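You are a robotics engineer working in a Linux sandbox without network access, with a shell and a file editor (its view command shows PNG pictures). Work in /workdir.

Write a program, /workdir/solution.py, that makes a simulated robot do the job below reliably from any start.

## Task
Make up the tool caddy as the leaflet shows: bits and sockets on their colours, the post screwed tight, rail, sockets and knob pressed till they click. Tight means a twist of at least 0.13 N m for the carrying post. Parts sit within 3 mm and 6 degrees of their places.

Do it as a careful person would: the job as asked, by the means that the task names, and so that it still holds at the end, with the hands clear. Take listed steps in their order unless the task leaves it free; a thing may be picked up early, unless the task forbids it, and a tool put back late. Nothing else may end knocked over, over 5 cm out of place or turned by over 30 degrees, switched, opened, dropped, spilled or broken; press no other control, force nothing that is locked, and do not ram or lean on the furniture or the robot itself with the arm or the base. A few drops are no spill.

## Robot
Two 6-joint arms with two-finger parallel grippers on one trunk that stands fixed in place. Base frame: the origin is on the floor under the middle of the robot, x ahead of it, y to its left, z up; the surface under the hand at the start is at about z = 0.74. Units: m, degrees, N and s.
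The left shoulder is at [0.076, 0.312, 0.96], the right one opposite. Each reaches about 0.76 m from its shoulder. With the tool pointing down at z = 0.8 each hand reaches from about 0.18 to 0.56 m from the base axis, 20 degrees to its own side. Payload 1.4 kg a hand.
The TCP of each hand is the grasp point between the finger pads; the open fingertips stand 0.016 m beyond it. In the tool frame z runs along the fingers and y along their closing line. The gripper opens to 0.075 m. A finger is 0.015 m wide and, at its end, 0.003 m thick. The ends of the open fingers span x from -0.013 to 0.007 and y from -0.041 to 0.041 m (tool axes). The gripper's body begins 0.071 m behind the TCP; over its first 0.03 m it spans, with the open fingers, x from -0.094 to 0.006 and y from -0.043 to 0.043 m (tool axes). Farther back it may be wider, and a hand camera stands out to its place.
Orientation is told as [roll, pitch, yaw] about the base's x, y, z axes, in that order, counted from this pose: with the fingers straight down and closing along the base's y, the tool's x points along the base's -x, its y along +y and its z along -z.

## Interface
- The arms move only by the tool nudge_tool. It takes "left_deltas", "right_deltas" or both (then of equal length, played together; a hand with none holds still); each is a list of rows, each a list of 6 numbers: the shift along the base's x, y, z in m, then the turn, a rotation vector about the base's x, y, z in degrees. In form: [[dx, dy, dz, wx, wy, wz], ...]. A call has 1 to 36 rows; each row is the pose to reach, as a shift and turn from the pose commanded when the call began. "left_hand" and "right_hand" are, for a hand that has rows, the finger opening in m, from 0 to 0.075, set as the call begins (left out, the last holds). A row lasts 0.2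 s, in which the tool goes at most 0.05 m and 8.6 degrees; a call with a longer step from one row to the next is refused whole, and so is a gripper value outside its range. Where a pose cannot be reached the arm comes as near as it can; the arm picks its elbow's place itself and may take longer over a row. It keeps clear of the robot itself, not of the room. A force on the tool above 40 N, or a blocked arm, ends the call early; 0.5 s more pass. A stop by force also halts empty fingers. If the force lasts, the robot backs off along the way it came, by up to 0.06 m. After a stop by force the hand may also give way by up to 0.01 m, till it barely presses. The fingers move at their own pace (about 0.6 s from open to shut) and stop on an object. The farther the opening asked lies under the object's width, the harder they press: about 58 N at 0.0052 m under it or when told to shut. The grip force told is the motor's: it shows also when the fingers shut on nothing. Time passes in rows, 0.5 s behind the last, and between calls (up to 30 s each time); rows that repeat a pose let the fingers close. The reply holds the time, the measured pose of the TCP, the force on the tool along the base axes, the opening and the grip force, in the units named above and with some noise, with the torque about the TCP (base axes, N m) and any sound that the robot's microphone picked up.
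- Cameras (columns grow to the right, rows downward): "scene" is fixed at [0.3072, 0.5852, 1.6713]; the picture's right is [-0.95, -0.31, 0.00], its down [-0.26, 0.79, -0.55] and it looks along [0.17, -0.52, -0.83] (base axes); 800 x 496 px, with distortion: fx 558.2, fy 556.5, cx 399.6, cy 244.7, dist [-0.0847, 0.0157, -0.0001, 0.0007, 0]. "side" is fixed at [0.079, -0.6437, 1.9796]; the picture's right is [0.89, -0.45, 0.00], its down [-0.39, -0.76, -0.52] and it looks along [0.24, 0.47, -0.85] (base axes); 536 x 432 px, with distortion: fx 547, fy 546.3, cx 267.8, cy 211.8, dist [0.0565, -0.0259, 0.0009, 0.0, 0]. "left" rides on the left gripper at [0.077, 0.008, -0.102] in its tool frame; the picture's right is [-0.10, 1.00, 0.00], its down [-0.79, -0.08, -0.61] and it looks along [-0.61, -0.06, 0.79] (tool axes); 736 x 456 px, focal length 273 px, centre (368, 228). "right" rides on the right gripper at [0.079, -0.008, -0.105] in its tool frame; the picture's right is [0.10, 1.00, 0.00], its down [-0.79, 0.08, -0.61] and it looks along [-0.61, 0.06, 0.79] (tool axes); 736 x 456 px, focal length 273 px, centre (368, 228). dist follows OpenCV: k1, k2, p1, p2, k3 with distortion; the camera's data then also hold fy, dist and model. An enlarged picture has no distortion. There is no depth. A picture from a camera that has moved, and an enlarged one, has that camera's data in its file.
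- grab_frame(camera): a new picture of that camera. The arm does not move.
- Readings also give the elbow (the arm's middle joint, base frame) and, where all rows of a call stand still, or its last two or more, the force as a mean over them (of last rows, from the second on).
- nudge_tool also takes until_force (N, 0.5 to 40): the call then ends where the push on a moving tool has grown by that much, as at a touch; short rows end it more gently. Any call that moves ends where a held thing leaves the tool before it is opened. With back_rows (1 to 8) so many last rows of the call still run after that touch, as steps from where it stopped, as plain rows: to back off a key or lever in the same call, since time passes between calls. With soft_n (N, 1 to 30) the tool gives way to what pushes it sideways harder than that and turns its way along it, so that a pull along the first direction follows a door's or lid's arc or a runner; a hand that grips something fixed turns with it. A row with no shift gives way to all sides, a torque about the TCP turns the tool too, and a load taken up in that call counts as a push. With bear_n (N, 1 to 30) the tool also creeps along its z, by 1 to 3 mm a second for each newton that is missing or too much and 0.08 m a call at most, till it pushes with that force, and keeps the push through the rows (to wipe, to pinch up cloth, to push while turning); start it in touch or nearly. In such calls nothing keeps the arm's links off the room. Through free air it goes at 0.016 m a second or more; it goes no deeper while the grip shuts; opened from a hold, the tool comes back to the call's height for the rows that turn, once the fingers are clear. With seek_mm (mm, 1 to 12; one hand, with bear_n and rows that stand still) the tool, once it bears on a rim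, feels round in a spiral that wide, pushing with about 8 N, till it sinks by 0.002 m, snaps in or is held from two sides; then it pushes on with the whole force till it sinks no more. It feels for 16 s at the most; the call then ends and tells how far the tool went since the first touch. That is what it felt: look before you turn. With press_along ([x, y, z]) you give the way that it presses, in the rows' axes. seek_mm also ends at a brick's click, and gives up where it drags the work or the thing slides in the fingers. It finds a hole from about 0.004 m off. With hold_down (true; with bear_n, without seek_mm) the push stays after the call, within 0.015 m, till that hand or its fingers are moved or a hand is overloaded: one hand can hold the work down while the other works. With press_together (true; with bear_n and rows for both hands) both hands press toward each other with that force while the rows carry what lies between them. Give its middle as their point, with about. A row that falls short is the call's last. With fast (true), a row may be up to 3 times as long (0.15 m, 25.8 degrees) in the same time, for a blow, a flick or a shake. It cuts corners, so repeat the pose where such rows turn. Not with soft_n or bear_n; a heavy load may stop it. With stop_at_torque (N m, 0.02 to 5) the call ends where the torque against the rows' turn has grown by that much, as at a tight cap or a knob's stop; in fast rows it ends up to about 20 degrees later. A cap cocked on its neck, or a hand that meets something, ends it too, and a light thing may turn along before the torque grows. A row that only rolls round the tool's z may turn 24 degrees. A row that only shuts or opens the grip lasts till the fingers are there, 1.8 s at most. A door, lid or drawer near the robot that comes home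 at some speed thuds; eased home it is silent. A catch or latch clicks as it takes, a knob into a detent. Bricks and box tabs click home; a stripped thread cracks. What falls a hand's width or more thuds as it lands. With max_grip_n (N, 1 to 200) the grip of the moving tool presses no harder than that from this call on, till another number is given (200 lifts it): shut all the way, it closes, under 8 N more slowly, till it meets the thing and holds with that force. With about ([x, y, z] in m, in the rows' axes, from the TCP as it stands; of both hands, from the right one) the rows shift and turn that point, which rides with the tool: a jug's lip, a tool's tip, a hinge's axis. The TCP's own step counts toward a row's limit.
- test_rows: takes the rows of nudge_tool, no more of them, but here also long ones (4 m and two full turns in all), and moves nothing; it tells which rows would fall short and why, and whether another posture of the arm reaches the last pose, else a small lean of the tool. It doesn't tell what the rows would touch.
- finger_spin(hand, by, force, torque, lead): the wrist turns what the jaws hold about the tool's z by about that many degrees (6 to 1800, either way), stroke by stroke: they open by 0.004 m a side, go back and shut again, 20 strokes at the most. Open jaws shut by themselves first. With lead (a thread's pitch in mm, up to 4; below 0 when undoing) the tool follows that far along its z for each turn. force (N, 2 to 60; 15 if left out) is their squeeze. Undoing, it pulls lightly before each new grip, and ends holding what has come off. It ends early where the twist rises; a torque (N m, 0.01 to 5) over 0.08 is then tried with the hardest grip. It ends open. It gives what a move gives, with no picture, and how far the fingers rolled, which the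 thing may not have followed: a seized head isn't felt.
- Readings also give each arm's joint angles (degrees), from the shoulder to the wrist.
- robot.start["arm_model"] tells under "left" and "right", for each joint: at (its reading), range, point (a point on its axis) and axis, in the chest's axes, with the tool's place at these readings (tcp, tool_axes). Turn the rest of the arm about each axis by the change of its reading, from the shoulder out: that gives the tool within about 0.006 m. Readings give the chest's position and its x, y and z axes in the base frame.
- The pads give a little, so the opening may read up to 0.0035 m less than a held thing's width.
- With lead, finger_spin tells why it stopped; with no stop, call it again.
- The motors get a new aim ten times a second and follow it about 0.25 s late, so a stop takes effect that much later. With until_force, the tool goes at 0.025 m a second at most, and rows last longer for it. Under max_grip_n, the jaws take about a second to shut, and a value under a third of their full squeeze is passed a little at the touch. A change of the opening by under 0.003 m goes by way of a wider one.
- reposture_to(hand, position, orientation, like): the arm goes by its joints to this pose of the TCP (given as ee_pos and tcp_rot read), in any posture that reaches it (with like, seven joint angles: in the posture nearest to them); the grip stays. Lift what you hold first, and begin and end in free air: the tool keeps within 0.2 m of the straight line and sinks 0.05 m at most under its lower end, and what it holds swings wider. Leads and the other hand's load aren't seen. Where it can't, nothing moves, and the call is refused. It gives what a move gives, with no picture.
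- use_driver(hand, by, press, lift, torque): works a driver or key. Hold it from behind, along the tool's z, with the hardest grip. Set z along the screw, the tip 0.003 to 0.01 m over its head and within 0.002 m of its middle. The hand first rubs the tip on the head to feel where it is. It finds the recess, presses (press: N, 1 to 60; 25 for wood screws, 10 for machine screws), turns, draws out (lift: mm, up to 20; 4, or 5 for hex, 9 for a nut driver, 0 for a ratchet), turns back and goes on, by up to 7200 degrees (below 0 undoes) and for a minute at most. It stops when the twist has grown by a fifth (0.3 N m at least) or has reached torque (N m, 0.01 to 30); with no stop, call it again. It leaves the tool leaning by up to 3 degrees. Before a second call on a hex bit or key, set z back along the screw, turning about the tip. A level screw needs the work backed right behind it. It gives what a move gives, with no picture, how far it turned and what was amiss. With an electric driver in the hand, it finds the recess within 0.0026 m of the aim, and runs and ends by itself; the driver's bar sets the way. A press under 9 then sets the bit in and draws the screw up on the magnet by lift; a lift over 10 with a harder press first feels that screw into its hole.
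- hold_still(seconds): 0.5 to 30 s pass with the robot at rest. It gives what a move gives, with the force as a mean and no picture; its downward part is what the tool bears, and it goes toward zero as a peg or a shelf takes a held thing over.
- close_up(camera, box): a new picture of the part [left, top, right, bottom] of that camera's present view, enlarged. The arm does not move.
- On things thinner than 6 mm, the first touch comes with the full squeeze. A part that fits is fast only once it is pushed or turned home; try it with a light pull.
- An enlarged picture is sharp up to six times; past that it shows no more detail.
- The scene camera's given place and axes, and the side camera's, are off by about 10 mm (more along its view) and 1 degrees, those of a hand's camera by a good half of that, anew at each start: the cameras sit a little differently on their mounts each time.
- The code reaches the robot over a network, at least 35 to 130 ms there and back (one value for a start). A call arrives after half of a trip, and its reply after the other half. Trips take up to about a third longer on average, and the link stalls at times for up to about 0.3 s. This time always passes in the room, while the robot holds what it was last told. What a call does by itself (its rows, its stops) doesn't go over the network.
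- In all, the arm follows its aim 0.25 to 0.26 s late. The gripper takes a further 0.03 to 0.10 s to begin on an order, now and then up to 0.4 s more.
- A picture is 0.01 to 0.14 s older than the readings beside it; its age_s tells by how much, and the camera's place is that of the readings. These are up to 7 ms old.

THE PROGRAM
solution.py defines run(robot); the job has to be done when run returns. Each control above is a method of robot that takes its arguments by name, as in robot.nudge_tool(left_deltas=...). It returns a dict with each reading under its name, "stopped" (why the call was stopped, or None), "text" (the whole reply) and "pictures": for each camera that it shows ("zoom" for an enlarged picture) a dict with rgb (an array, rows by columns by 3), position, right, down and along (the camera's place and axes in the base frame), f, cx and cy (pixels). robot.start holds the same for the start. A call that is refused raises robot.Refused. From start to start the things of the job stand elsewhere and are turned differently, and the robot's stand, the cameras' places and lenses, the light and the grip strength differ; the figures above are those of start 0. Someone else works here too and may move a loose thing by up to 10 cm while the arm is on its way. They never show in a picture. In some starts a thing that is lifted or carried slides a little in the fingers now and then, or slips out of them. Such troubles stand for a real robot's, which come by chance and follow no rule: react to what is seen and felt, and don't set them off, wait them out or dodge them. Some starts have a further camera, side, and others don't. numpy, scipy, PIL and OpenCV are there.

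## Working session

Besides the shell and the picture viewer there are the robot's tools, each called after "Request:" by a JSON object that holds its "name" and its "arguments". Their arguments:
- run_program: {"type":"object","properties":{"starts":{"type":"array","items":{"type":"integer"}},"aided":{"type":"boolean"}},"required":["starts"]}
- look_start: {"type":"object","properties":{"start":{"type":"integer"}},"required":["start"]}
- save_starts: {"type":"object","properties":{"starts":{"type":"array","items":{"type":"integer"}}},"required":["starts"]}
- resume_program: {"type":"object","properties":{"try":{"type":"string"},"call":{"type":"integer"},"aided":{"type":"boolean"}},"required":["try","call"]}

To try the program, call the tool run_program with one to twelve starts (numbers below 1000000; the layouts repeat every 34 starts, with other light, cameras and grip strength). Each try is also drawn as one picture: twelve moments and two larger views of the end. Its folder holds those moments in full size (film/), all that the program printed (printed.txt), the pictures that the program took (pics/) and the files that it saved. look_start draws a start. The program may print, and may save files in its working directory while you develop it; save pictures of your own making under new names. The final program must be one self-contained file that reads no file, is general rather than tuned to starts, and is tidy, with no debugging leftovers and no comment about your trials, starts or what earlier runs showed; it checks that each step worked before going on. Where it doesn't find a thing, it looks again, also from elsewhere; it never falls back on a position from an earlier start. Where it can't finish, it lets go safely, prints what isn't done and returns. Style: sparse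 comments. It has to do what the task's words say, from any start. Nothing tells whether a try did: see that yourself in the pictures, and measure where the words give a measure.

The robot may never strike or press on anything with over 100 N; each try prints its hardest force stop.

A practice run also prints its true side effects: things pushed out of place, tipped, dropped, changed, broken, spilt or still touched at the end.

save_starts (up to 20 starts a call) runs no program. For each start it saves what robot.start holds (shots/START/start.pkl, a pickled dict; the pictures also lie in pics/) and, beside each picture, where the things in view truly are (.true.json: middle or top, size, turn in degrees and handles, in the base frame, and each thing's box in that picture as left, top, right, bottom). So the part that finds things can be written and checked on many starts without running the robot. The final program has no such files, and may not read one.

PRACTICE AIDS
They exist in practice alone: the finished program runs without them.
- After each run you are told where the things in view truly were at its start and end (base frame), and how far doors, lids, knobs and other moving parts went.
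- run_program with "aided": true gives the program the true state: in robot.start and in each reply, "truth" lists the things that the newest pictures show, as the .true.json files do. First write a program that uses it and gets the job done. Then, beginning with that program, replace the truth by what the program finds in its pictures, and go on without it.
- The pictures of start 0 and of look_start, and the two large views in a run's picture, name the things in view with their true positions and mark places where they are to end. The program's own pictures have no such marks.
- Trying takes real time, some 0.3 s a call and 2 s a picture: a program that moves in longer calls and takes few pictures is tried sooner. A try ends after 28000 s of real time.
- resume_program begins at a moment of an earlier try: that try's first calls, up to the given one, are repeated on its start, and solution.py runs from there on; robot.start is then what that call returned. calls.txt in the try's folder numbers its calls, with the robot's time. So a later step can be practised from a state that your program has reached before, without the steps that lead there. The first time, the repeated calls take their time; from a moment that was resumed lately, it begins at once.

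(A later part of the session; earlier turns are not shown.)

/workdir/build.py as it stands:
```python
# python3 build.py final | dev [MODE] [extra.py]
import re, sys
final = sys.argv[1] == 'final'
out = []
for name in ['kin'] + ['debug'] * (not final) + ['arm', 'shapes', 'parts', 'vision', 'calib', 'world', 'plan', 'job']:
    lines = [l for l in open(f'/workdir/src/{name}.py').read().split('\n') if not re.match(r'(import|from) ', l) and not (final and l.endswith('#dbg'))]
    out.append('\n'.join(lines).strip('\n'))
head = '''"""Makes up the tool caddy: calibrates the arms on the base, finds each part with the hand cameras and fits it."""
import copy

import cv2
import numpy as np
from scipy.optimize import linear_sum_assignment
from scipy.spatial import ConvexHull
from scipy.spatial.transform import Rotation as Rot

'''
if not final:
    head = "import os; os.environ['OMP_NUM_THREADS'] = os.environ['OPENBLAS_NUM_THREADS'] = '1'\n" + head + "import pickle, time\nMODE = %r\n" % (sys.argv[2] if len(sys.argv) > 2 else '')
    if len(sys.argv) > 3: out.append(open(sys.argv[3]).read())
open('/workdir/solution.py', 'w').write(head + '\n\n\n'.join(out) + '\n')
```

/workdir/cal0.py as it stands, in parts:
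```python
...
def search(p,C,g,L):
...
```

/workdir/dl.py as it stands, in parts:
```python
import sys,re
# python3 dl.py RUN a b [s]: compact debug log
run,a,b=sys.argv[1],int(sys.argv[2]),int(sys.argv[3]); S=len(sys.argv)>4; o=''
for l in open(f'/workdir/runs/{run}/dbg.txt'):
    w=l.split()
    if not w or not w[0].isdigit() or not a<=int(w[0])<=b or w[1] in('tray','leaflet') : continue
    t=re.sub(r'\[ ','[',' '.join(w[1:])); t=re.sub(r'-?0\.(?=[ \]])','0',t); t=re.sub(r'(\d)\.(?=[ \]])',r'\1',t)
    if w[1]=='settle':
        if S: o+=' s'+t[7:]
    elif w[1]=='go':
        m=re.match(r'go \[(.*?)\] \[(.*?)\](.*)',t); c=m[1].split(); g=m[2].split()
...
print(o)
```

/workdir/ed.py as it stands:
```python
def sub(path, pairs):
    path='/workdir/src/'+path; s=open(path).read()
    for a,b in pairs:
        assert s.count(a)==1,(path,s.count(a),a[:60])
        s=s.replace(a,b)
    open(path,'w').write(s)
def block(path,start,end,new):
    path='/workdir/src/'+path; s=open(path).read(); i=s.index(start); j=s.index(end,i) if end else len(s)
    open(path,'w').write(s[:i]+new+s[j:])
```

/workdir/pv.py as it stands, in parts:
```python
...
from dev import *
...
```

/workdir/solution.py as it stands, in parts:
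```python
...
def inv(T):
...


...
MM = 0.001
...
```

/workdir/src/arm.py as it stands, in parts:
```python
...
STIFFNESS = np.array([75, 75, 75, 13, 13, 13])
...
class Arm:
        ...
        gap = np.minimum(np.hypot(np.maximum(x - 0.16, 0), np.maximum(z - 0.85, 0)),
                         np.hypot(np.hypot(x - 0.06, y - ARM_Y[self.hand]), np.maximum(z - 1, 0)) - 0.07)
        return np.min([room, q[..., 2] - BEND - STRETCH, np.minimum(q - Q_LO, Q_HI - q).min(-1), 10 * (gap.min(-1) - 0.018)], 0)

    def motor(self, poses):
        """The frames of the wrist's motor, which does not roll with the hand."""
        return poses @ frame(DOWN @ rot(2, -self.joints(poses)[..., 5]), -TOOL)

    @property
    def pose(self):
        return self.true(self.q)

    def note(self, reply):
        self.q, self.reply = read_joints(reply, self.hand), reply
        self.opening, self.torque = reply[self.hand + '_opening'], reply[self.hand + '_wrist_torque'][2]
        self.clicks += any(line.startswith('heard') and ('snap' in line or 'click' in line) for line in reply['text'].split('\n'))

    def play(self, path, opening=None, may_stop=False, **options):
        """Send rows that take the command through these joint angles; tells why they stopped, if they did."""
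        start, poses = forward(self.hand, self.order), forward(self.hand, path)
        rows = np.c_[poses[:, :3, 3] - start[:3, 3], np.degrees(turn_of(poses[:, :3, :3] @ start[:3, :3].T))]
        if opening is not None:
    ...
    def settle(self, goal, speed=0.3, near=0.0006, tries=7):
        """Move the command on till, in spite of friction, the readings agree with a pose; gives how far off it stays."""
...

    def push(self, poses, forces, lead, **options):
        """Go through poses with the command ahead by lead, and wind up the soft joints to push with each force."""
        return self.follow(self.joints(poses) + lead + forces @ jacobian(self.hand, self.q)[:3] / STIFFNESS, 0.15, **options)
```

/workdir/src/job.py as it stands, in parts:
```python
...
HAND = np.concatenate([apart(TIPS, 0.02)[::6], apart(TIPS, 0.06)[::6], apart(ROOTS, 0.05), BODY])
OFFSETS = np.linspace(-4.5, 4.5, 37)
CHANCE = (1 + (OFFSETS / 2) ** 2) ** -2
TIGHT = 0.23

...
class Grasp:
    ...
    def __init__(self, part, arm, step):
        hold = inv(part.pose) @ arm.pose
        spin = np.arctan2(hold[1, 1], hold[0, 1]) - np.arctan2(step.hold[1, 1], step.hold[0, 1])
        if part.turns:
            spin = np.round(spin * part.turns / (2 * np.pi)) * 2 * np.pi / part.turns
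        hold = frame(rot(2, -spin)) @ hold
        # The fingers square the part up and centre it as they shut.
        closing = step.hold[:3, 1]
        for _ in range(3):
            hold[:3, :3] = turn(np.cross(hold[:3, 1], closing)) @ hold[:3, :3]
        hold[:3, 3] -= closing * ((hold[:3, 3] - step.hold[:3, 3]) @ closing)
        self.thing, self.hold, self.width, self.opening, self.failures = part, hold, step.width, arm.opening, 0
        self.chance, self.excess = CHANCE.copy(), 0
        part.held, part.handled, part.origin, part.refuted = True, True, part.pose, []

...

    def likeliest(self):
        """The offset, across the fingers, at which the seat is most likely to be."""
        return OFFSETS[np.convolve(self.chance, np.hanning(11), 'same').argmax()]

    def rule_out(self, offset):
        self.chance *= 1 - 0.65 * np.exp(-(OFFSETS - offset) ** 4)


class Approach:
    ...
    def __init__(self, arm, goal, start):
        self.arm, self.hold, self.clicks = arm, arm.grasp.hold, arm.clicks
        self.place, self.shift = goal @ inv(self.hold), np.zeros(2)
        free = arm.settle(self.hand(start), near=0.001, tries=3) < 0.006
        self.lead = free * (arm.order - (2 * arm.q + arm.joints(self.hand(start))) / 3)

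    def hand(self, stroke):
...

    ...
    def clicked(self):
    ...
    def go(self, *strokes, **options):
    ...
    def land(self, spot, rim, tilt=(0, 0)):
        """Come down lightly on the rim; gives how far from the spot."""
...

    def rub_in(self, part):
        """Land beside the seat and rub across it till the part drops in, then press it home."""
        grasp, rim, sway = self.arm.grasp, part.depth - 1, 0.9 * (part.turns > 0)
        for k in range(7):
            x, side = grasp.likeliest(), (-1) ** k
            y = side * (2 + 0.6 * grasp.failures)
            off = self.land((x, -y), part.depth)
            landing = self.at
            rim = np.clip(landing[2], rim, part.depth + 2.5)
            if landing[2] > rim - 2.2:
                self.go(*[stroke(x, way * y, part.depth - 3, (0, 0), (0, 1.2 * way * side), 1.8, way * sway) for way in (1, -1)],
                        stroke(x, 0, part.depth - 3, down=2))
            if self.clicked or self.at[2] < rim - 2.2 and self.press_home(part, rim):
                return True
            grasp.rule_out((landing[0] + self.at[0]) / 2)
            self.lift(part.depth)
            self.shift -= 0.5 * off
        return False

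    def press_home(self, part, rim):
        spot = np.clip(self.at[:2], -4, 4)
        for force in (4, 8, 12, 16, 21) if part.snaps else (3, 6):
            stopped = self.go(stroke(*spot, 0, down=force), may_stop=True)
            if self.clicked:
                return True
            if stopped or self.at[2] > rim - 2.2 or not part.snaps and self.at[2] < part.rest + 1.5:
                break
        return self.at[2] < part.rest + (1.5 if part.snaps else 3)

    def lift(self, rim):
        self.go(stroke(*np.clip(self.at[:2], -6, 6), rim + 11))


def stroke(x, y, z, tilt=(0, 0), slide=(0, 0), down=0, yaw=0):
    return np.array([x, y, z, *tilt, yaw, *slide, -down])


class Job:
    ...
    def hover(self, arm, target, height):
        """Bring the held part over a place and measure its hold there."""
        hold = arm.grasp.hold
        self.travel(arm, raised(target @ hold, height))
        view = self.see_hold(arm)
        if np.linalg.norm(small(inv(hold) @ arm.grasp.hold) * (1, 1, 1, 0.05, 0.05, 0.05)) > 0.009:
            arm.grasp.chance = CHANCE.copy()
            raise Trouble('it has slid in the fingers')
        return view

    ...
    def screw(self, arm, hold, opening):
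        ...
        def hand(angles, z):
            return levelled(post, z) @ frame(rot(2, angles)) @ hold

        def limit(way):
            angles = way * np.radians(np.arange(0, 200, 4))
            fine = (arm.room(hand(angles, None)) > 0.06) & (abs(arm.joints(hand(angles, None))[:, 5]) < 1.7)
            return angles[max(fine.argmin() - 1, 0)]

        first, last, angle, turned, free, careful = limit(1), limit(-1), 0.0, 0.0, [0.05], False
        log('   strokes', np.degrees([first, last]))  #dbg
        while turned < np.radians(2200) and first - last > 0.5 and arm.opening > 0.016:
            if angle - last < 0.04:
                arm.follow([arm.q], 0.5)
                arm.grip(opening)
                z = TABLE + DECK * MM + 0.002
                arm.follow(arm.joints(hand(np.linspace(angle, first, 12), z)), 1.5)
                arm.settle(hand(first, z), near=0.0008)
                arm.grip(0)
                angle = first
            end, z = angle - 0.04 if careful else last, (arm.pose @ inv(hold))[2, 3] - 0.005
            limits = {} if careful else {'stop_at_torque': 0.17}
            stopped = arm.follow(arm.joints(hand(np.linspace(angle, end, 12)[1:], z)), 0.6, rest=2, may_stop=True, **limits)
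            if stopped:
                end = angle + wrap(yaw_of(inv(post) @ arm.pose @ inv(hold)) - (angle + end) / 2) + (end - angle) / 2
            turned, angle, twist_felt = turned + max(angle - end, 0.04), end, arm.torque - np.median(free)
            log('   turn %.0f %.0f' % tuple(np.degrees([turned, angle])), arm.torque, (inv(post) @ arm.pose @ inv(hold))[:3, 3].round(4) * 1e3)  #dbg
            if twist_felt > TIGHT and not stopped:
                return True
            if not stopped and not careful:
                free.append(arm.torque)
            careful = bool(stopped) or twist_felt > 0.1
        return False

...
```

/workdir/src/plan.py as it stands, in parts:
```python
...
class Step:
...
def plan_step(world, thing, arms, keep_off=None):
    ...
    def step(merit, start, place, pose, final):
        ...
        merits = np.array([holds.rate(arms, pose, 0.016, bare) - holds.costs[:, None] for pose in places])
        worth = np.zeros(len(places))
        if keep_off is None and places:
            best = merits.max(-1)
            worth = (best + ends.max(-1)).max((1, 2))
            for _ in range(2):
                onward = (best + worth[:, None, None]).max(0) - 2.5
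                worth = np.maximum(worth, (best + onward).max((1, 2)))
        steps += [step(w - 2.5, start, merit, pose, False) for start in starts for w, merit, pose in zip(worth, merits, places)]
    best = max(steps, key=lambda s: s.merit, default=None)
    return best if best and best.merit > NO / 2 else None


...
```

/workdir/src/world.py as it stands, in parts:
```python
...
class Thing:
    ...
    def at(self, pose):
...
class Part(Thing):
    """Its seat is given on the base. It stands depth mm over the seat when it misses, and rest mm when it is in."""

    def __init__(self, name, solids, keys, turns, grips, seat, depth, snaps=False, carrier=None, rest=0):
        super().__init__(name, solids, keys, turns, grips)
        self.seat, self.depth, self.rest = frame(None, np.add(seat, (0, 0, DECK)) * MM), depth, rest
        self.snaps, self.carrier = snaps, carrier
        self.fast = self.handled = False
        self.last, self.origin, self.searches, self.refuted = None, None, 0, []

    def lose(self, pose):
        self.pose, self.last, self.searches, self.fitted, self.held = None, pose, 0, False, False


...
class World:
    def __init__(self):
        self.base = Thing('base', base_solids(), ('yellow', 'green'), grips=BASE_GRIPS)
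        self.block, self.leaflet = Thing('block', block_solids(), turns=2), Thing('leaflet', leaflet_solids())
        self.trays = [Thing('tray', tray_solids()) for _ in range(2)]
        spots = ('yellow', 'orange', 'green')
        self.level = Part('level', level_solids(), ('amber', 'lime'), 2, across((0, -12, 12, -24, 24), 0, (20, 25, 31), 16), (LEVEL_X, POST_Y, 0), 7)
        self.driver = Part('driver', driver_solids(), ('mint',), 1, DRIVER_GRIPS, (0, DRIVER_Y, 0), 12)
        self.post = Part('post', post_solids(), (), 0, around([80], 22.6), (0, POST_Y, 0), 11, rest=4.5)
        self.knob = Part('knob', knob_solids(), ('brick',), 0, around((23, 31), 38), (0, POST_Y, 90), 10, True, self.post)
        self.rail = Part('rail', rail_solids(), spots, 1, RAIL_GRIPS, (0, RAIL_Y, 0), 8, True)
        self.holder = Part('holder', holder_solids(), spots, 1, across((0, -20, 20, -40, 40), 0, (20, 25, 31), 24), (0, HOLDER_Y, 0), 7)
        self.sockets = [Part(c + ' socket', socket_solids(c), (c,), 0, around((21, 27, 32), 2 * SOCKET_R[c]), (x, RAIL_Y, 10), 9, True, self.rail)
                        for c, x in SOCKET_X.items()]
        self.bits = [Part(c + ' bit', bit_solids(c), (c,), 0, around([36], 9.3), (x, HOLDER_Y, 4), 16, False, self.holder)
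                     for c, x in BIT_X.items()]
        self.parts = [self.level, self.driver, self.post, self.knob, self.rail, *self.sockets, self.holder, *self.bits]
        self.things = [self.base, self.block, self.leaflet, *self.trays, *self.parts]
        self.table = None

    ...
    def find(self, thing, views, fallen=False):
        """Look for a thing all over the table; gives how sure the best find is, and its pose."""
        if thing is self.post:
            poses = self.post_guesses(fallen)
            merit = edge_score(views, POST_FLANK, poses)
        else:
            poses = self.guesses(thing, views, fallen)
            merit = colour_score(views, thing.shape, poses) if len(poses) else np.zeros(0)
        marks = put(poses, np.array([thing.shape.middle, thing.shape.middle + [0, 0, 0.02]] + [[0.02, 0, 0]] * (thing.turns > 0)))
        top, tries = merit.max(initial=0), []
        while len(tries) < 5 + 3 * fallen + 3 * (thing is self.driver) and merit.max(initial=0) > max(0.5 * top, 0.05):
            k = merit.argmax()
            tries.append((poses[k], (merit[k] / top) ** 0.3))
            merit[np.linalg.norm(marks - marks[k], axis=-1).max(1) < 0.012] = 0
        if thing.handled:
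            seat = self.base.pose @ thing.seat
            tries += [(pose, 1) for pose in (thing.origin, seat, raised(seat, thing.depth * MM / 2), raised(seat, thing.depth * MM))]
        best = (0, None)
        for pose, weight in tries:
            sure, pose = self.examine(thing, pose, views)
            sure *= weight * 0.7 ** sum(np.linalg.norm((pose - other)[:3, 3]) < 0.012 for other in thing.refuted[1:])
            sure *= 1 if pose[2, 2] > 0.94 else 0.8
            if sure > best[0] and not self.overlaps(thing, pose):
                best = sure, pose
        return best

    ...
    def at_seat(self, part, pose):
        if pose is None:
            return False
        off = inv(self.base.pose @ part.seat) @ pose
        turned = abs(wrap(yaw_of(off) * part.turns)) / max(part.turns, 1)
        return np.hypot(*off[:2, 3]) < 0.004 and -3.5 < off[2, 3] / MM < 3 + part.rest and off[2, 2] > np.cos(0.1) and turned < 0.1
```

Request:
{"name": "run_program", "arguments": {"starts": [102,105], "aided": true}}

```text
start 102: the program ran to its end; ended at 1488 s after 949 calls; force stops 0; side effects: none; picture: runs/029_start102/film.png
truly, at the start (base frame, m): caddy base middle [0.485, 0.031, 0.757], turned -95.0 degrees; bit holder middle [0.539, 0.317, 0.754], turned 74.0 degrees; red ringed bit middle [0.433, 0.26, 0.769], turned -90.0 degrees; orange ringed bit middle [0.478, 0.296, 0.769], turned -90.0 degrees; yellow ringed bit middle [0.433, 0.368, 0.769], turned -90.0 degrees; green ringed bit middle [0.478, 0.332, 0.769], turned -90.0 degrees; blue ringed bit middle [0.478, 0.26, 0.769], turned -90.0 degrees; purple ringed bit middle [0.433, 0.332, 0.769], turned -90.0 degrees; white ringed bit middle [0.478, 0.368, 0.769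], turned -90.0 degrees; black ringed bit middle [0.433, 0.296, 0.769], turned -90.0 degrees; pocket level middle [0.711, 0.359, 0.751], turned 67.0 degrees; bit driver middle [0.47, -0.424, 0.753], turned -94.0 degrees; socket rail middle [0.518, -0.169, 0.753], turned 0.0 degrees; red ringed socket middle [0.466, -0.335, 0.758], turned 93.0 degrees; orange ringed socket middle [0.632, 0.002, 0.754], turned -130.0 degrees; yellow ringed socket middle [0.582, -0.345, 0.758], turned -117.0 degrees
truly, at the end (base frame, m): caddy base middle [0.409, 0.052, 0.757], turned -95.0 degrees; bit holder middle [0.347, 0.058, 0.766], turned -95.0 degrees; red ringed bit middle [0.354, 0.135, 0.785], turned -85.0 degrees; orange ringed bit middle [0.352, 0.112, 0.785], turned 96.0 degrees; yellow ringed bit middle [0.35, 0.091, 0.785], turned 115.0 degrees; green ringed bit middle [0.348, 0.069, 0.785], turned -114.0 degrees; blue ringed bit middle [0.346, 0.047, 0.785], turned 105.0 degrees; purple ringed bit middle [0.344, 0.025, 0.785], turned 92.0 degrees; white ringed bit middle [0.342, 0.003, 0.785], turned 75.0 degrees; black ringed bit middle [0.34, -0.019, 0.785], turned -147.0 degrees; pocket level middle [0.443, 0.122, 0.767], turned -96.0 degrees; bit driver middle [0.477, 0.046, 0.769], turned 174.0 degrees; socket rail middle [0.395, 0.053, 0.766], turned -96.0 degrees; red ringed socket middle [0.404, 0.143, 0.78], turned 166.0 degrees; orange ringed socket middle [0.4, 0.107, 0.78], turned -145.0 degrees; yellow ringed socket middle [0.396, 0.071, 0.78], turned -52.0 degrees
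green socket: it does not go in
green socket: it does not go in
blue socket: it does not go in
blue socket: it does not go in
blue socket: it does not go in
The caddy is made up.

start 105: the program ran to its end; ended at 1575 s after 1100 calls; force stops 0; side effects: none; picture: runs/029_start105/film.png
truly, at the start (base frame, m): caddy base middle [0.505, -0.041, 0.757], turned 176.0 degrees; bit holder middle [0.62, 0.201, 0.754], turned -90.0 degrees; red ringed bit middle [0.505, 0.158, 0.769], turned -90.0 degrees; orange ringed bit middle [0.55, 0.194, 0.769], turned -90.0 degrees; yellow ringed bit middle [0.505, 0.266, 0.769], turned -90.0 degrees; green ringed bit middle [0.55, 0.23, 0.769], turned -90.0 degrees; blue ringed bit middle [0.55, 0.158, 0.769], turned -90.0 degrees; purple ringed bit middle [0.505, 0.23, 0.769], turned -90.0 degrees; white ringed bit middle [0.55, 0.266, 0.769], turned -90.0 degrees; black ringed bit middle [0.505, 0.194, 0.769], turned -90.0 degrees; pocket level middle [0.538, 0.379, 0.751], turned -40.0 degrees; bit driver middle [0.395, -0.482, 0.753], turned 177.0 degrees; socket rail middle [0.705, -0.136, 0.749], turned 103.0 degrees; red ringed socket middle [0.573, -0.248, 0.758], turned 143.0 degrees; orange ringed socket middle [0.522, -0.518, 0.754], turned 90.0 degrees; yellow ringed socket middle [0.346, -0.217, 0.754], turned -45.0 degrees
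truly, at the end (base frame, m): caddy base middle [0.467, -0.045, 0.757], turned 176.0 degrees; bit holder middle [0.471, 0.017, 0.766], turned 176.0 degrees; red ringed bit middle [0.547, 0.012, 0.785], turned -65.0 degrees; orange ringed bit middle [0.525, 0.013, 0.785], turned -94.0 degrees; yellow ringed bit middle [0.503, 0.015, 0.785], turned -64.0 degrees; green ringed bit middle [0.482, 0.017, 0.785], turned -94.0 degrees; blue ringed bit middle [0.46, 0.018, 0.785], turned -94.0 degrees; purple ringed bit middle [0.438, 0.019, 0.785], turned 79.0 degrees; white ringed bit middle [0.416, 0.021, 0.785], turned 46.0 degrees; black ringed bit middle [0.394, 0.023, 0.785], turned 80.0 degrees; pocket level middle [0.536, -0.079, 0.767], turned -4.0 degrees; bit driver middle [0.46, -0.114, 0.769], turned 86.0 degrees; socket rail middle [0.468, -0.031, 0.766], turned 175.0 degrees; red ringed socket middle [0.557, -0.039, 0.78], turned 178.0 degrees; orange ringed socket middle [0.522, -0.036, 0.78], turned 95.0 degrees; yellow ringed socket middle [0.486, -0.033, 0.78], turned 171.0 degrees
blue socket: it is not where it was
Stopping: the black bit cannot be put in place
Not done: black bit
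```

```bash
cd /workdir && grep -h EXP runs/029_*/dbg.txt | cut -c1-190
```

```text
(no output)
```

```bash
cd /workdir && sed -i "s/    if len(sys.argv) > 3: out.append(open(sys.argv\[3\]).read())/    if sys.argv[-1].endswith('.py'): out.append(open(sys.argv[-1]).read())/" build.py && python3 - <<'E'
import glob,os,re,time
for dr in ('028_start102','029_start102','029_start105'):
    fs=sorted(glob.glob(f'runs/{dr}/ck_*.pkl'),key=os.path.getmtime); T={int(l.split()[0]):float(re.search(r't=(\d+)',l)[1]) for l in open(f'runs/{dr}/dbg.txt') if ' == ' in l}
    t0=min(map(os.path.getmtime,glob.glob(f'runs/{dr}/pics/*'))); print(dr,time.strftime('%H:%M',time.gmtime(t0)),' '.join('%d:%d/%d'%(n,T[n],os.path.getmtime(f)-t0) for f in fs[::2] for n in [int(f.split('_')[-1][:-4])]))
E
cat > d2.sh <<'E'
# d2.sh RUN a b : filtered log
python3 dl.py $1 ${2:-60} ${3:-9999} | grep -v '^[0-9]* \(bits\|sightings\|==\|block\|strays\)' | sed 's/| found [^|]*//g; s/| base \(0.9\|1.0\)[^]]*\]//g' | cut -c1-${W:-480}
E
bash d2.sh 029_start102 | grep -i 'socket' | grep -v seated -A1 | head -0;  bash d2.sh 029_start102 | awk '/take red socket/,/take holder/' | grep -v seated | sed 's/^\([0-9]*\) sight[^|]*|/\1/'; bash d2.sh 029_start105 | awk '/take blue socket/,/take purple/' ; bash d2.sh 029_start105 | awk '/take white bit/,/zzz/' | head -50
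```

```text
028_start102 00:00 64:88/1797889498 120:194/1797889632 293:502/1797890060 391:652/1797890272 461:757/1797890457 560:914/1797890720 611:983/1797890832 673:1069/1797890970 743:1167/1797891137 802:1248/1797891273 858:1328/1797891414
029_start102 00:00 64:82/1797894523 125:195/1797894701 289:500/1797895295 370:620/1797895517 419:688/1797895646 538:881/1797896106 668:1106/1797896715 722:1178/1797896901 784:1259/1797897062 839:1337/1797897244 905:1425/1797897446
029_start105 00:00 65:86/1797894525 106:173/1797894656 234:404/1797895098 304:508/1797895309 364:594/1797895492 416:680/1797895666 534:862/1797896104 598:948/1797896309 647:1008/1797896445 685:1054/1797896564 742:1132/1797896745
370 take red socket right -2.2 final tilt 30 [0.462 -0.337 0.746]
374 grip 15.5 of 17.0 [1.5 -0.3 0.7 0.1 0 0 ] | held 0.95 205 [0.2 -0.3 -0.5 -0.1 -0.5 0 ]  | carrier 0.78 189 [0.7 0.5 0.2 0 0 -0.3] L(-0.7 -1.5 6) r(-0.7 -0.6 5.7) P4(-1.1 -0.4 2.8) P8(-2 -1.6 -1.7)CLICK 
392 take orange socket right -4.1 final tilt 42 [0.633 -0.002 0.739]
396 grip 16.5 of 18.0 [1.4 -0.1 0.7 0.3 0.1 0.1] | held 0.93 192 [0.6 -0.3 0.5 0.2 0 0 ]  | carrier 0.58 149 [0.1 -1 0.3 0 0 0 ] L(0.5 0.1 5.8) P4(1.2 -2 3.2) P8(-0.5 -0.8 -2.5)CLICK 
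419 take yellow socket right -2.2 final tilt 16 [0.579 -0.349 0.744]
423 grip 17.9 of 19.2 [-0.3 -0.1 0.5 0.1 0.1 -0.1] | held 0.92 157 [-0.6 -0.2 0.3 0 0.7 0 ]  | carrier 0.62 113 [-0.3 -0.8 -0.1 0 0 0.1] L(-1 -1.4 8.5) r(-1.2 -1.4 8.6) L(-1.2 3.8 8.4) r(-1.4 0.7 5.4) P4(-2 1.5 2.7) P8(-1.6 1.5 -1.9)CLICK 
452 take green socket right -2.0 final tilt 0 [0.444 -0.264 0.745]
457 grip 20.7 of 21.8 [-0.5 0.5 -0.9 -0.1 -0.5 0.2] | held 0.94 178 [-0.2 -0.2 0 0 0.5 0 ]  | carrier 0.65 83 [-0.2 -0.4 0.1 0 0 -0.3] L(0.2 -2.6 9) r(1.2 -2.6 8.8) L(0 1.9 9) r(-0.7 -1.3 9.6) L(-1.1 -3.1 8.7) r(-1.1 -2.9 8.8) L(1.8 4 8.9) r(1.5 -1.4 8.7) L(-1.3 -2.7 8.8) r(-0.8 -2.7 8.9) L(0.6 3.7 9.1) r(0.4 2.3 9.2) L(-2.3 -3.4 9) r(-2.6 -3.4 9.1)
489 TROUBLE green socket it does not go in | held 0.94 178 [0 0 0 0.1 0 0 ]  | carrier 0.72 83 [-0.3 -0.3 0.1 0 0 -0.3] L(0.8 -2.7 8.8) r(0.3 -2.4 8.8) L(2.1 4.6 9) r(1.1 -2.9 9) L(1.9 -2.5 8.8) r(2.5 -2.7 8.8) L(4.3 5.7 8.8) r(3.7 3.8 8.6) L(-1.5 -4.3 8.8) r(-1.9 -4.3 8.7) L(-1.2 3.5 8.9) r(-1.2 3.3 9.1) L(-3.8 -3.4 8.5) r(-4.2 -3.3 8.7)
515 TROUBLE green socket it does not go in | held 0.94 177 [0 0 0 0 0 0]  | carrier 0.68 81 [-0.3 -0.2 0.1 0 0 -0.4] L(1.8 -3.6 9.2) r(1.7 -2.9 9) L(3.2 5.9 9.3) r(2.9 0.5 8.8) L(-0.7 -5.6 8.8) r(-1.1 -5.8 9.2) L(-2.1 5.3 9.2) r(-2.2 0.8 5.8) P4(-2.8 1.3 1.5) P8(-1 1.1 -1)CLICK 
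538 take blue socket right -3.1 final tilt 30 [0.623 -0.355 0.744]
543 grip 22.6 of 24.0 [-0.5 0 0.8 0 -0.1 -0.1] | held 0.97 219 [0.5 -0.2 0 0.1 -0.4 0 ]  | carrier 0.75 111 [-0.6 -0.8 0.2 0 0 0.2] L(1 -2.5 8.9) r(1 -1.8 8.6) L(3.2 0.9 8.8) r(0.9 1.3 8.8) L(0.4 -3.2 8.9) r(1.5 -2.7 9.1) L(0.8 1.1 9.2) r(1.2 1 9.3) L(-0.3 -2.4 9.1) r(-0.4 -2.2 8.8) L(0.6 2 8.7) r(-0.8 2.1 8.8) L(-1.4 -3.9 9.1) r(-1.6 -3.6 8.7)
574 TROUBLE blue socket it does not go in | held 0.96 218 [-0.2 -0.1 0 0 0.2 0 ]  | carrier 0.70 84 [-1 0.6 0.2 0 0 -0.9] L(-2.5 -2.7 8.9) r(-0.2 -1.8 8.9) L(-3.6 5.9 8.7) r(-1.5 1.7 8.8) L(2.8 -2.8 8.6) r(2.5 -2.9 8.6) L(-0.6 4.9 8.6) r(1.3 -1.1 8.2) L(-1.7 -4 8.6) r(0 -3.2 8.8) L(-2.3 3.6 8.8) r(-2.6 -0.2 8.9) L(2.9 -3.7 8.5) r(2.9 -3.8 8.5)
601 TROUBLE blue socket it does not go in | held 0.97 219 [0.1 0.1 0 0.1 -0.3 0 ]  | carrier 0.71 112 [-0.6 -0.8 0.2 0 0 0.2] L(-3.7 -1.3 9.3) r(-3.6 2.2 9) L(2.1 4.7 9.4) r(2.9 4.4 9.2) L(3.6 -2.3 9.3) r(4.7 1 9.5) L(-2.6 3 9.9) r(-1.3 1.9 9.2) L(-3.1 -3.3 9.8) r(-3.5 -0.4 9.3) L(-1.8 3.5 9) r(-0.9 2.7 9.7) L(-0.6 -3.2 9.6) r(-0.1 1.2 9.1)
630 TROUBLE blue socket it does not go in | held 0.97 219 [0 0.1 -0.1 0.1 0.3 0 ]  | carrier 0.56 80 [-0.9 -0.7 -0.1 0 0 0 ] L(1.9 -3.6 8.5) r(2 0.6 5.4) P4(0.2 0.1 4.3) P8(0.8 0.6 -1.4)CLICK 
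646 take purple socket right -0.5 final tilt 0 [0.315 -0.126 0.74 ]
650 grip 24.8 of 26.0 [0.2 0 0.1 -0.1 0.2 0 ] | held 0.94 193 [-1.1 -0.3 0.2 -0.1 0.4 0 ]  | carrier 0.59 62 [0.3 -0.5 0.1 0 0 0.1] L(0 -0.4 8.8) r(-0.8 0.9 5.9) P4(-1.6 0.6 4) P8(-1 0.3 -0.9)CLICK 
668 take holder left -1.0 final tilt 8 [0.54 0.314 0.745]
416 take blue socket right -0.5 final tilt 0 [0.548 -0.353 0.745]
421 sight 0.05 [0.1 0.2 0 0 0 0 ]
421 TROUBLE blue socket it is not where it was
459 find base 0.91 [0.7 -0.7 -0.7 -0.3 -0.1 0.1]
459 take blue socket right -2.9 final tilt 24 [0.623 -0.337 0.743]
462 sight 0.62 [0.2 1.9 0.3 0 0 0 ] | grip 23.2 of 24.0 [0.5 0 1.3 0 0.3 0 ] | held 0.86 170 [-1.6 -0.5 -0.2 0 2.5 0 ]  | carrier 0.68 68 [-0.8 0.1 -0.1 0 0 0 ] L(-0.5 -0.1 7.6) r(-0.6 0.2 7.2) L(-0.6 3.3 10.6) r(-0.7 2.9 10.3) L(-0.8 -2.2 10.6) r(-1.2 -1.9 10.5) L(-0.4 2.8 10.7) r(-0.9 2.8 10.5) L(1.1 -0.8 8.4) P4(0.5 -0.2 4.8) P8(1.2 0 0.4)CLICK 
491 seated blue socket 0.40 [0.1 -0.5 -0.2 0 0.3 0 ]
491 take purple socket right -0.9 final tilt 0 [0.407 -0.26 0.741]
710 take white bit left -2.2 final tilt 8 [0.54 0.266 0.744]
715 sight 0.77 [1.1 4.6 0.5 0 0 0 ] | grip 8.4 of 9.3 [-0.4 -0.2 2.6 -0.1 0 0.1] | held 0.88 79 [0.3 -0.1 0.2 0.1 -1.1 0 ]  | carrier 0.89 170 [0.6 -0.5 0.2 0 0 0 ] L(0.4 -0.5 12.1) P3(0.5 -0.5 0.9) 
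733 seated white bit 0.29 [0.2 -0.9 2.9 -0.1 0 0 ]
742 find base 0.95 [1.1 -0.1 0.7 0.1 0 -0.1]
742 seated white bit 0.65 [-0.4 -0.9 1.1 -0.1 0.2 0 ]
742 take black bit left -1.9 final tilt 0 [0.495 0.194 0.744]
746 sight 0.50 [0.7 5 0 0 0 0 ] | grip 8.2 of 9.3 [0.8 0 1.2 0 0.3 0.2] | held first 0.79 | held 0.79 89 [0.2 -0.3 0.3 -0.1 0.6 0 ]  | carrier 0.91 182 [0.5 -0.7 0.3 0 0 0 ] L(-0.1 -1.4 10.3) P3(1 -1 -0.1) 
765 seated black bit 0.56 [0.4 -0.6 1 0.1 0 0 ]
774 find base 0.95 [-0.3 -1.1 1 0.3 0 0.1]
774 seated level 0.69 [0.4 0 0.7 -0.9 0 0.5]
774 seated driver 0.71 [0.7 -0.8 0.6 -0.8 -0.1 0.2]
774 seated holder 0.81 [0.5 -0.8 0.1 0.2 0 0.1]
774 seated red bit 0.71 [0.5 -1 1.3 0 0 0 ]
774 seated orange bit 0.69 [0.7 -1.1 1.4 -0.1 0 0 ]
774 seated yellow bit 0.73 [0.9 -1.2 1.4 -0.1 0 0 ]
774 seated green bit 0.76 [0.9 -0.9 1.4 0.1 0 0 ]
774 seated blue bit 0.75 [0.9 -0.9 1.4 -0.1 0 0 ]
774 seated purple bit 0.73 [0.6 -0.5 1.5 0 0 0 ]
774 seated white bit 0.71 [0.4 -0.8 1.3 0 0 0 ]
774 seated black bit 0.44 [2.2 1.3 -4 0.3 0 0 ]
836 find base 0.95 [-0.3 -0.1 -0.6 0.2 0 0.2]
862 find base 0.86 [-0.3 -0.8 -0.1 -0.1 -0.1 -0.1]
887 find base 0.91 [0.8 0 -0.1 0.2 -0.2 0.1]
935 find base 0.93 [0 1.7 -0.2 -0.2 -0.1 -0.3]
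975 find base 0.95 [-0.5 -1.9 0.6 0.2 -0.1 0.3]
1000 find base 0.92 [0.2 0.3 -0.1 0.2 -0.1 0 ]
1048 find base 0.94 [0.1 1.7 -0.1 -0.2 -0.1 -0.3]
1074 find base 0.86 [0.3 -1.1 -0.1 -0.2 -0.3 0.2]
1099 find base 0.86 [-0.5 -1.1 -1.4 -0.2 -0.2 0.1]
1099 STOP the black bit cannot be put in place
```

```bash
cd /workdir && grep 'found black' runs/029_start105/dbg.txt; cat o6.py | head -30; python3 pv.py 029_start105 2 0.9 767 769 771 774
```

```text
 836 found black bit 0.48 [ 0.091 -0.995 -0.028  0.807 -0.126  0.752]
 862 found black bit 0.49 [-0.    -0.     1.     0.793  0.02   0.739]
 887 found black bit 0.42 [ 0.    -0.001  1.     0.796 -0.123  0.737]
 935 found black bit 0.44 [ 0.    -0.     1.     0.766 -0.098  0.737]
 975 found black bit 0.54 [0.    0.    1.    0.786 0.019 0.741]
1000 found black bit 0.42 [ 0.     0.001  1.     0.796 -0.123  0.737]
1048 found black bit 0.49 [ 0.36  -0.918 -0.167  0.808 -0.125  0.753]
1074 found black bit 0.48 [-0.    -0.     1.     0.792  0.021  0.739]
1099 found black bit 0.49 [-0.001  0.001  1.     0.792  0.021  0.739]
# python3 o6.py RUN k n1 n2.. : wireframes of the world (as of the last checkpoint) over pictures
from ov import *
dr='runs/'+sys.argv[1]; k=float(sys.argv[2]); L=loadp(dr); ims=[]
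for n in map(int,sys.argv[3:]):
    n=[e[0] for e in L[1:] if e[0]>=n and 'path' in e[3]][0]
    ck=max([f for f in glob.glob(dr+'/ck_*.pkl') if int(f.split('_')[-1][:-4])<=n],key=lambda f:int(f.split('_')[-1][:-4])); J=offjob(ck)
    v=getview(J,L,n); im=bright(v,k,min(3,110/v.rgb.mean()))
    for t in J.world.known(J.world.leaflet): wire(v,im,t.shape,t.pose,k)
    ims.append(im)
cv2.imwrite('o.png',np.hstack(ims))
```

View /workdir/o.png

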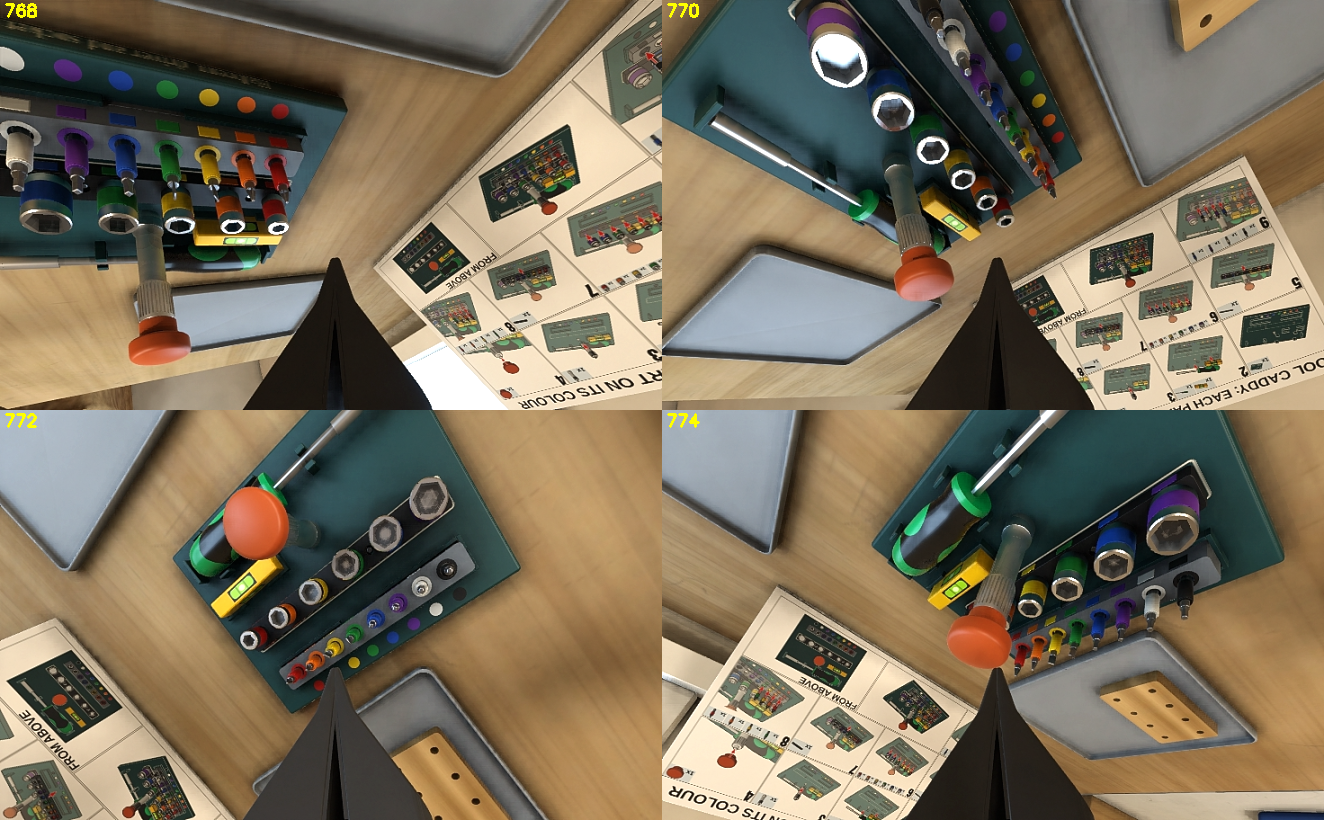

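```bash
cd /workdir && sed -n 150,268p src/vision.py
```

```text
    agree = np.zeros(here.shape)
    for k, sign in ((0, 1), (1, -1)):
        known = (sides[:, k] >= 0) & (sides[:, k] < STEEL)
        miss = np.linalg.norm(tone - SHADES[sides[:, k]][:, None], axis=-1)
        agree += known[:, None] * sign * (miss[:, 6:] - miss[:, :-6])
    contrast = here / (rgb[:, 3:-3].mean(-1) + 40)
    merit = (here >= before) & (here > after) & (abs(s[:, 3:-3]) <= np.maximum(reach, 3)[:, None])
    merit = merit * contrast ** 2 / (contrast ** 2 + 0.07 ** 2) * (0.6 + 0.4 * np.tanh(agree / 0.1) - 0.15 * (agree < -0.03))
    offset = s[:, 3:-3] + step * 0.5 * (before - after) / np.minimum(before - 2 * here + after, -1e-6)
    best = np.argsort(-merit, axis=1)[:, :5]
    return np.take_along_axis(offset, best, 1), np.take_along_axis(merit, best, 1)


def measure(views, shape, pose, pivot, spread, others, count):
    """Edge evidence from all views, linear in a shift and turn of the body about its pivot."""
    found = []
    for view in views:
        local, uv, normal, scale, sides, trust = outline(view, shape, pose, others, count)
        if len(uv) < 4:
            continue
        moved = put(pose @ pivot @ NUDGES @ inv(pivot), local)
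        J = ((view.project(moved) - uv) * normal).sum(-1).T / 1e-5
        slop = (0.22 if len(views) == 1 else 0.6) * MM * scale
        reach = 2.5 * np.linalg.norm(J * spread, axis=1) + 2 * slop + 1
        offset, merit = edge_peaks(view, uv, normal, reach, sides)
        found.append((J, offset, merit, trust, np.hypot(slop, 0.5 if len(views) == 1 else 0.9)))
    return [np.concatenate(part) for part in zip(*found)]


NUDGES = np.array([twist(v) for v in np.eye(6) * 1e-5])
DRAWS = np.random.default_rng(0).normal(size=(24, 6))
DRAWS[0] = 0


def settle_pose(evidence, spread, drift, starts, doubt, share):
    """From several starts, the shift that puts most outline points on edges; also its weight and support."""
    J, offset, merit, trust, noise = evidence
    steps, swing = DRAWS[:starts] * doubt, np.linalg.norm(J * doubt, axis=1)
    products = (J[:, :, None] * J[:, None]).reshape(len(J), 36)
    for heat in (0.7, 0.5, 0.35, 0.25, 0.16, 0.1, 0.05, 0, 0):
        width = np.hypot(noise, heat * swing)
        miss = offset.T[:, None] - steps @ J.T
        appeal = merit.T[:, None] / (1 + (miss / width) ** 2) ** 2
        total = appeal.sum(0)
        w = total / (total + 0.3) * trust / width ** 2 * share
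        weight = (w @ products).reshape(-1, 6, 6)
        pull = (w * (appeal * miss).sum(0) / (total + 1e-9)) @ J - (drift + steps) / spread ** 2
        steps = steps + np.linalg.solve(weight + np.diag(spread ** -2.0), pull[..., None])[..., 0]
    near = np.minimum(merit.T[:, None] / 0.4, 1) / (1 + ((offset.T[:, None] - steps @ J.T) / (1.8 * noise)) ** 4)
    support = near.max(0) @ trust / trust.sum()
    best = (support - 0.004 * (((drift + steps) / spread) ** 2).sum(1)).argmax()
    return steps[best], weight[best], support[best]


class Fit:
    def __init__(self, pose, support=0.0, count=0, weight=np.zeros((6, 6))):
        self.pose, self.support, self.count, self.weight = pose, support, count, weight


def fit(views, shape, pose, spread, others=(), pivot=None, count=140):
    """Fit a body's pose to the edges in the views; spread is the doubt in mm and degrees along its own axes."""
    spread = np.maximum(spread, 0.01) * np.array([MM] * 3 + [np.pi / 180] * 3)
    pivot = frame(None, shape.middle if pivot is None else pivot)
    drift = np.zeros(6)
    for part, starts, points in ((1.0, 24, count * 2 // 3), (0.4, 12, count * 2 // 3), (0.08, 1, count)):
        evidence = measure(views, shape, pose, pivot, spread * part, others, points)
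        if not evidence or len(evidence[0]) < 12:
            return Fit(pose)
        share = min(1.0, 80 * len(views) / len(evidence[0]))
        step, weight, support = settle_pose(evidence, spread, drift, starts, spread * part, share)
        drift += step
        pose = pose @ pivot @ twist(step) @ inv(pivot)
    return Fit(pose, support, len(evidence[0]), weight)


def colour_score(views, shape, poses):
    """For each pose, how well the body's paints agree with the views."""
    points, normals, colours = shape.patches()
    world, facing = put(poses, points), normals @ np.swapaxes(poses[:, :3, :3], 1, 2)
    hits, seen = np.zeros((2,) + world.shape[:2], np.float32)
    for view in views:
        k = np.flatnonzero(view.shows(view.project(put(poses, shape.middle[None])[:, 0]), -300 * shape.radius / 0.1))
        if len(k):
            uv, to_eye = view.project(world[k]), view.eye - world[k]
            slant = (facing[k] * to_eye).sum(-1) / np.linalg.norm(to_eye, axis=-1)
            weight = view.sees(uv) * np.clip(2.5 * slant - 0.4, 0, 1)
            hits[k] += weight * likeness(view.sample(uv), colours)
            seen[k] += weight
    groups = (colours[:, None] == np.unique(colours)).astype(np.float32)
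    hits, seen = hits @ groups, seen @ groups
    return np.exp(np.log((hits + 0.3) / (seen + 1) + 0.05).mean(1)) - 0.05


def edge_score(views, profile, poses):
    """For each pose of a turned body, how well its flanks lie on edges."""
    heights, radii = np.array(profile).T * MM
    hits, seen = np.zeros((2, len(poses)), np.float32)
    for view in views:
        k = np.flatnonzero(view.shows(view.project(poses[:, :3, 3] + poses[:, :3, 2] * heights.mean()), -10))
        if not len(k):
            continue
        tone = np.log(view.image.astype(np.float32) + 25)
        gx, gy = (cv2.Sobel(tone, cv2.CV_32F, *d) / 8 for d in ((1, 0), (0, 1)))
        field = np.dstack([(gx * gx - gy * gy).sum(-1), 2 * (gx * gy).sum(-1)])
        field = cv2.GaussianBlur(field / (np.linalg.norm(field, axis=-1, keepdims=True) + 6e-4), (0, 0), view.f / 220)
        axis, foot = poses[k, :3, 2], poses[k, :3, 3]
        across = np.cross(axis, view.eye - foot)
        slant = np.linalg.norm(across, axis=1)
        across /= slant[:, None]
        worth = np.clip(4 * slant / np.linalg.norm(view.eye - foot, axis=1) - 1, 0, 1)[:, None]
        flanks = []
        for side in (1, -1):
            uv = view.project(foot[:, None] + axis[:, None] * heights[:, None] + side * across[:, None] * radii[:, None])
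            angle = 2 * np.arctan2(*(uv[:, -1] - uv[:, 0]).T[::-1])[:, None]
            f, weight = view.sample(uv, field), view.sees(uv) * worth
            flanks.append((weight * np.clip(-f[..., 0] * np.cos(angle) - f[..., 1] * np.sin(angle), 0, 0.5)).sum(1))
            seen[k] += weight.sum(1)
        hits[k] += 4 * np.sqrt(flanks[0] * flanks[1])
    return hits / (seen + 1.5 * len(heights))
```

```bash
cd /workdir && python3 - <<'E'
from ed import *
block('job.py',"    def rub_in(self, part):","    def lift(self, rim):",'''    def rub_in(self, part):
        """Land on the seat and rub to and fro, a little farther along each time, till the part drops in; then press it home."""
        rim, sway, way = part.depth - 1, 0.9 * (part.turns > 0), 0
        for k in range(4):
            off = self.land((part.bias, 0), part.depth)
            rim, way = np.clip(self.at[2], rim, part.depth + 2.5), -way or -np.copysign(1, off[0])
            wide = min(1.8 + 0.5 * (k // 2 + self.arm.grasp.failures), 3.3)
            for x in part.bias + way * np.arange(7):
                if self.has_dropped(rim) or way * (self.at[0] - part.bias) > wide:
                    break
                self.go(*[stroke(x, side * wide, part.depth - 3, (0, 0), (0, 1.1 * side), 1.8, side * sway) for side in (way, -way)],
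                        stroke(x, 0, part.depth - 3, down=2), speed=0.1)
            if self.has_dropped(rim) and self.press_home(part, rim):
                return True
            self.lift(part.depth)
            self.shift -= 0.5 * off
        return False

    def has_dropped(self, rim):
        if rim - 2.4 < self.at[2] < rim - 1.2:
            self.go(stroke(*self.spot, rim - 6, down=2.2))
        return self.clicked or self.at[2] < rim - 2.4

    def press_home(self, part, rim):
        if part.turns and not part.snaps:
            self.start_at(stroke(0, 0, 3.5))
        spot = self.spot
        for force in (4, 8, 12, 16, 21) if part.snaps else (3, 6):
            stopped = self.go(stroke(*spot, 0, down=force), may_stop=True)
            if self.clicked:
                return True
            if stopped or self.at[2] > rim - 2.4 or not part.snaps and self.at[2] < part.rest + 1.5:
                break
        return self.at[2] < part.rest + (1.5 if part.snaps else 3)

''')
sub('job.py',[("""        self.place, self.shift = goal @ inv(self.hold), np.zeros(2)
        free = arm.settle(self.hand(start), near=0.001, tries=3) < 0.006
""","""        self.place = goal @ inv(self.hold)
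        self.start_at(start)

    def start_at(self, start):
        arm, self.shift = self.arm, np.zeros(2)
        free = arm.settle(self.hand(start), near=0.001, tries=3) < 0.006
"""),
("    @property\n    def clicked(self):","    @property\n    def spot(self):\n        return np.clip(self.at[:2], -4, 4)\n\n    @property\n    def clicked(self):"),
("""
    def likeliest(self):
        \"\"\"The offset, across the fingers, at which the seat is most likely to be.\"\"\"
        return OFFSETS[np.convolve(self.chance, np.hanning(11), 'same').argmax()]

    def rule_out(self, offset):
        self.chance *= 1 - 0.65 * np.exp(-(OFFSETS - offset) ** 4)
""",""),
("        self.thing, self.hold, self.width, self.opening, self.failures = part, hold, step.width, arm.opening, 0\n        self.chance, self.excess = CHANCE.copy(), 0\n",
 "        self.thing, self.hold, self.width, self.opening = part, hold, step.width, arm.opening\n        self.failures, self.excess = 0, 0\n"),
("OFFSETS = np.linspace(-4.5, 4.5, 37)\nCHANCE = (1 + (OFFSETS / 2) ** 2) ** -2\nTIGHT = 0.23","TIGHT = 0.24"),
("            arm.grasp.chance = CHANCE.copy()\n",""),
("stroke(*np.clip(self.at[:2], -6, 6), rim + 11)","stroke(*self.spot, rim + 11)"),
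("first, last, angle, turned, free, careful = limit(1), limit(-1), 0.0, 0.0, [0.05], False","first, last, angle, turned, free, felt, careful = limit(1), limit(-1), 0.0, 0.0, [0.05], [0], False"),
("            turned, angle, twist_felt = turned + max(angle - end, 0.04), end, arm.torque - np.median(free)\n","            turned, angle = turned + max(angle - end, 0.04), end\n            felt.append(0 if stopped else arm.torque - np.median(free))\n"),
("            if twist_felt > TIGHT and not stopped:","            if np.mean(felt[-2:]) > TIGHT:"),
("careful = bool(stopped) or twist_felt > 0.1","careful = bool(stopped) or felt[-1] > 0.08"),
])
sub('arm.py',[("def push(self, poses, forces, lead, **options):","def push(self, poses, forces, lead, speed=0.15, **options):"),("/ STIFFNESS, 0.15, **options)","/ STIFFNESS, speed, **options)")])
sub('world.py',[("carrier=None, rest=0):","carrier=None, rest=0, bias=0):"),("        self.snaps, self.carrier = snaps, carrier\n","        self.snaps, self.carrier, self.bias = snaps, carrier, bias\n"),
("9, True, self.rail)\n","9, True, self.rail, bias=-0.7)\n"),
("and rest mm when it is in.\"\"\"","and rest mm when it is in.\n    Bias allows for the give of the fingers, along the hand's heading.\"\"\""),
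("return np.hypot(*off[:2, 3]) < 0.004 and -3.5 < off[2, 3] / MM < 3 + part.rest and","slack = 1.5 * (part in self.bits)\n        return np.hypot(*off[:2, 3]) / MM < 4 + slack and -7 < off[2, 3] / MM < 3 + slack + part.rest and"),
("            sure *= 1 if pose[2, 2] > 0.94 else 0.8\n","            sure *= 1 if pose[2, 2] > 0.94 else 0.8\n            if thing.last is not None:\n                sure *= np.interp(np.linalg.norm((pose - thing.last)[:2, 3]), (0.13, 0.3), (1, 0.5))\n"),
])
sub('plan.py',[("steps += [step(w - 2.5, start","steps += [step(w - 2.5 - 3 * (thing in world.bits), start")])
E
python3 build.py dev x20.py && tail -5 solution.py | cut -c1-80
```

```text
        keepS = STRETCH; STRETCH = 0.02
        for r in (0.70, 0.706, 0.71, 0.712, 0.714, 0.716, 0.70): go(station(arm,
        STRETCH = keepS; J.park()
      except Trouble as t: log('EXP trouble', t)
```

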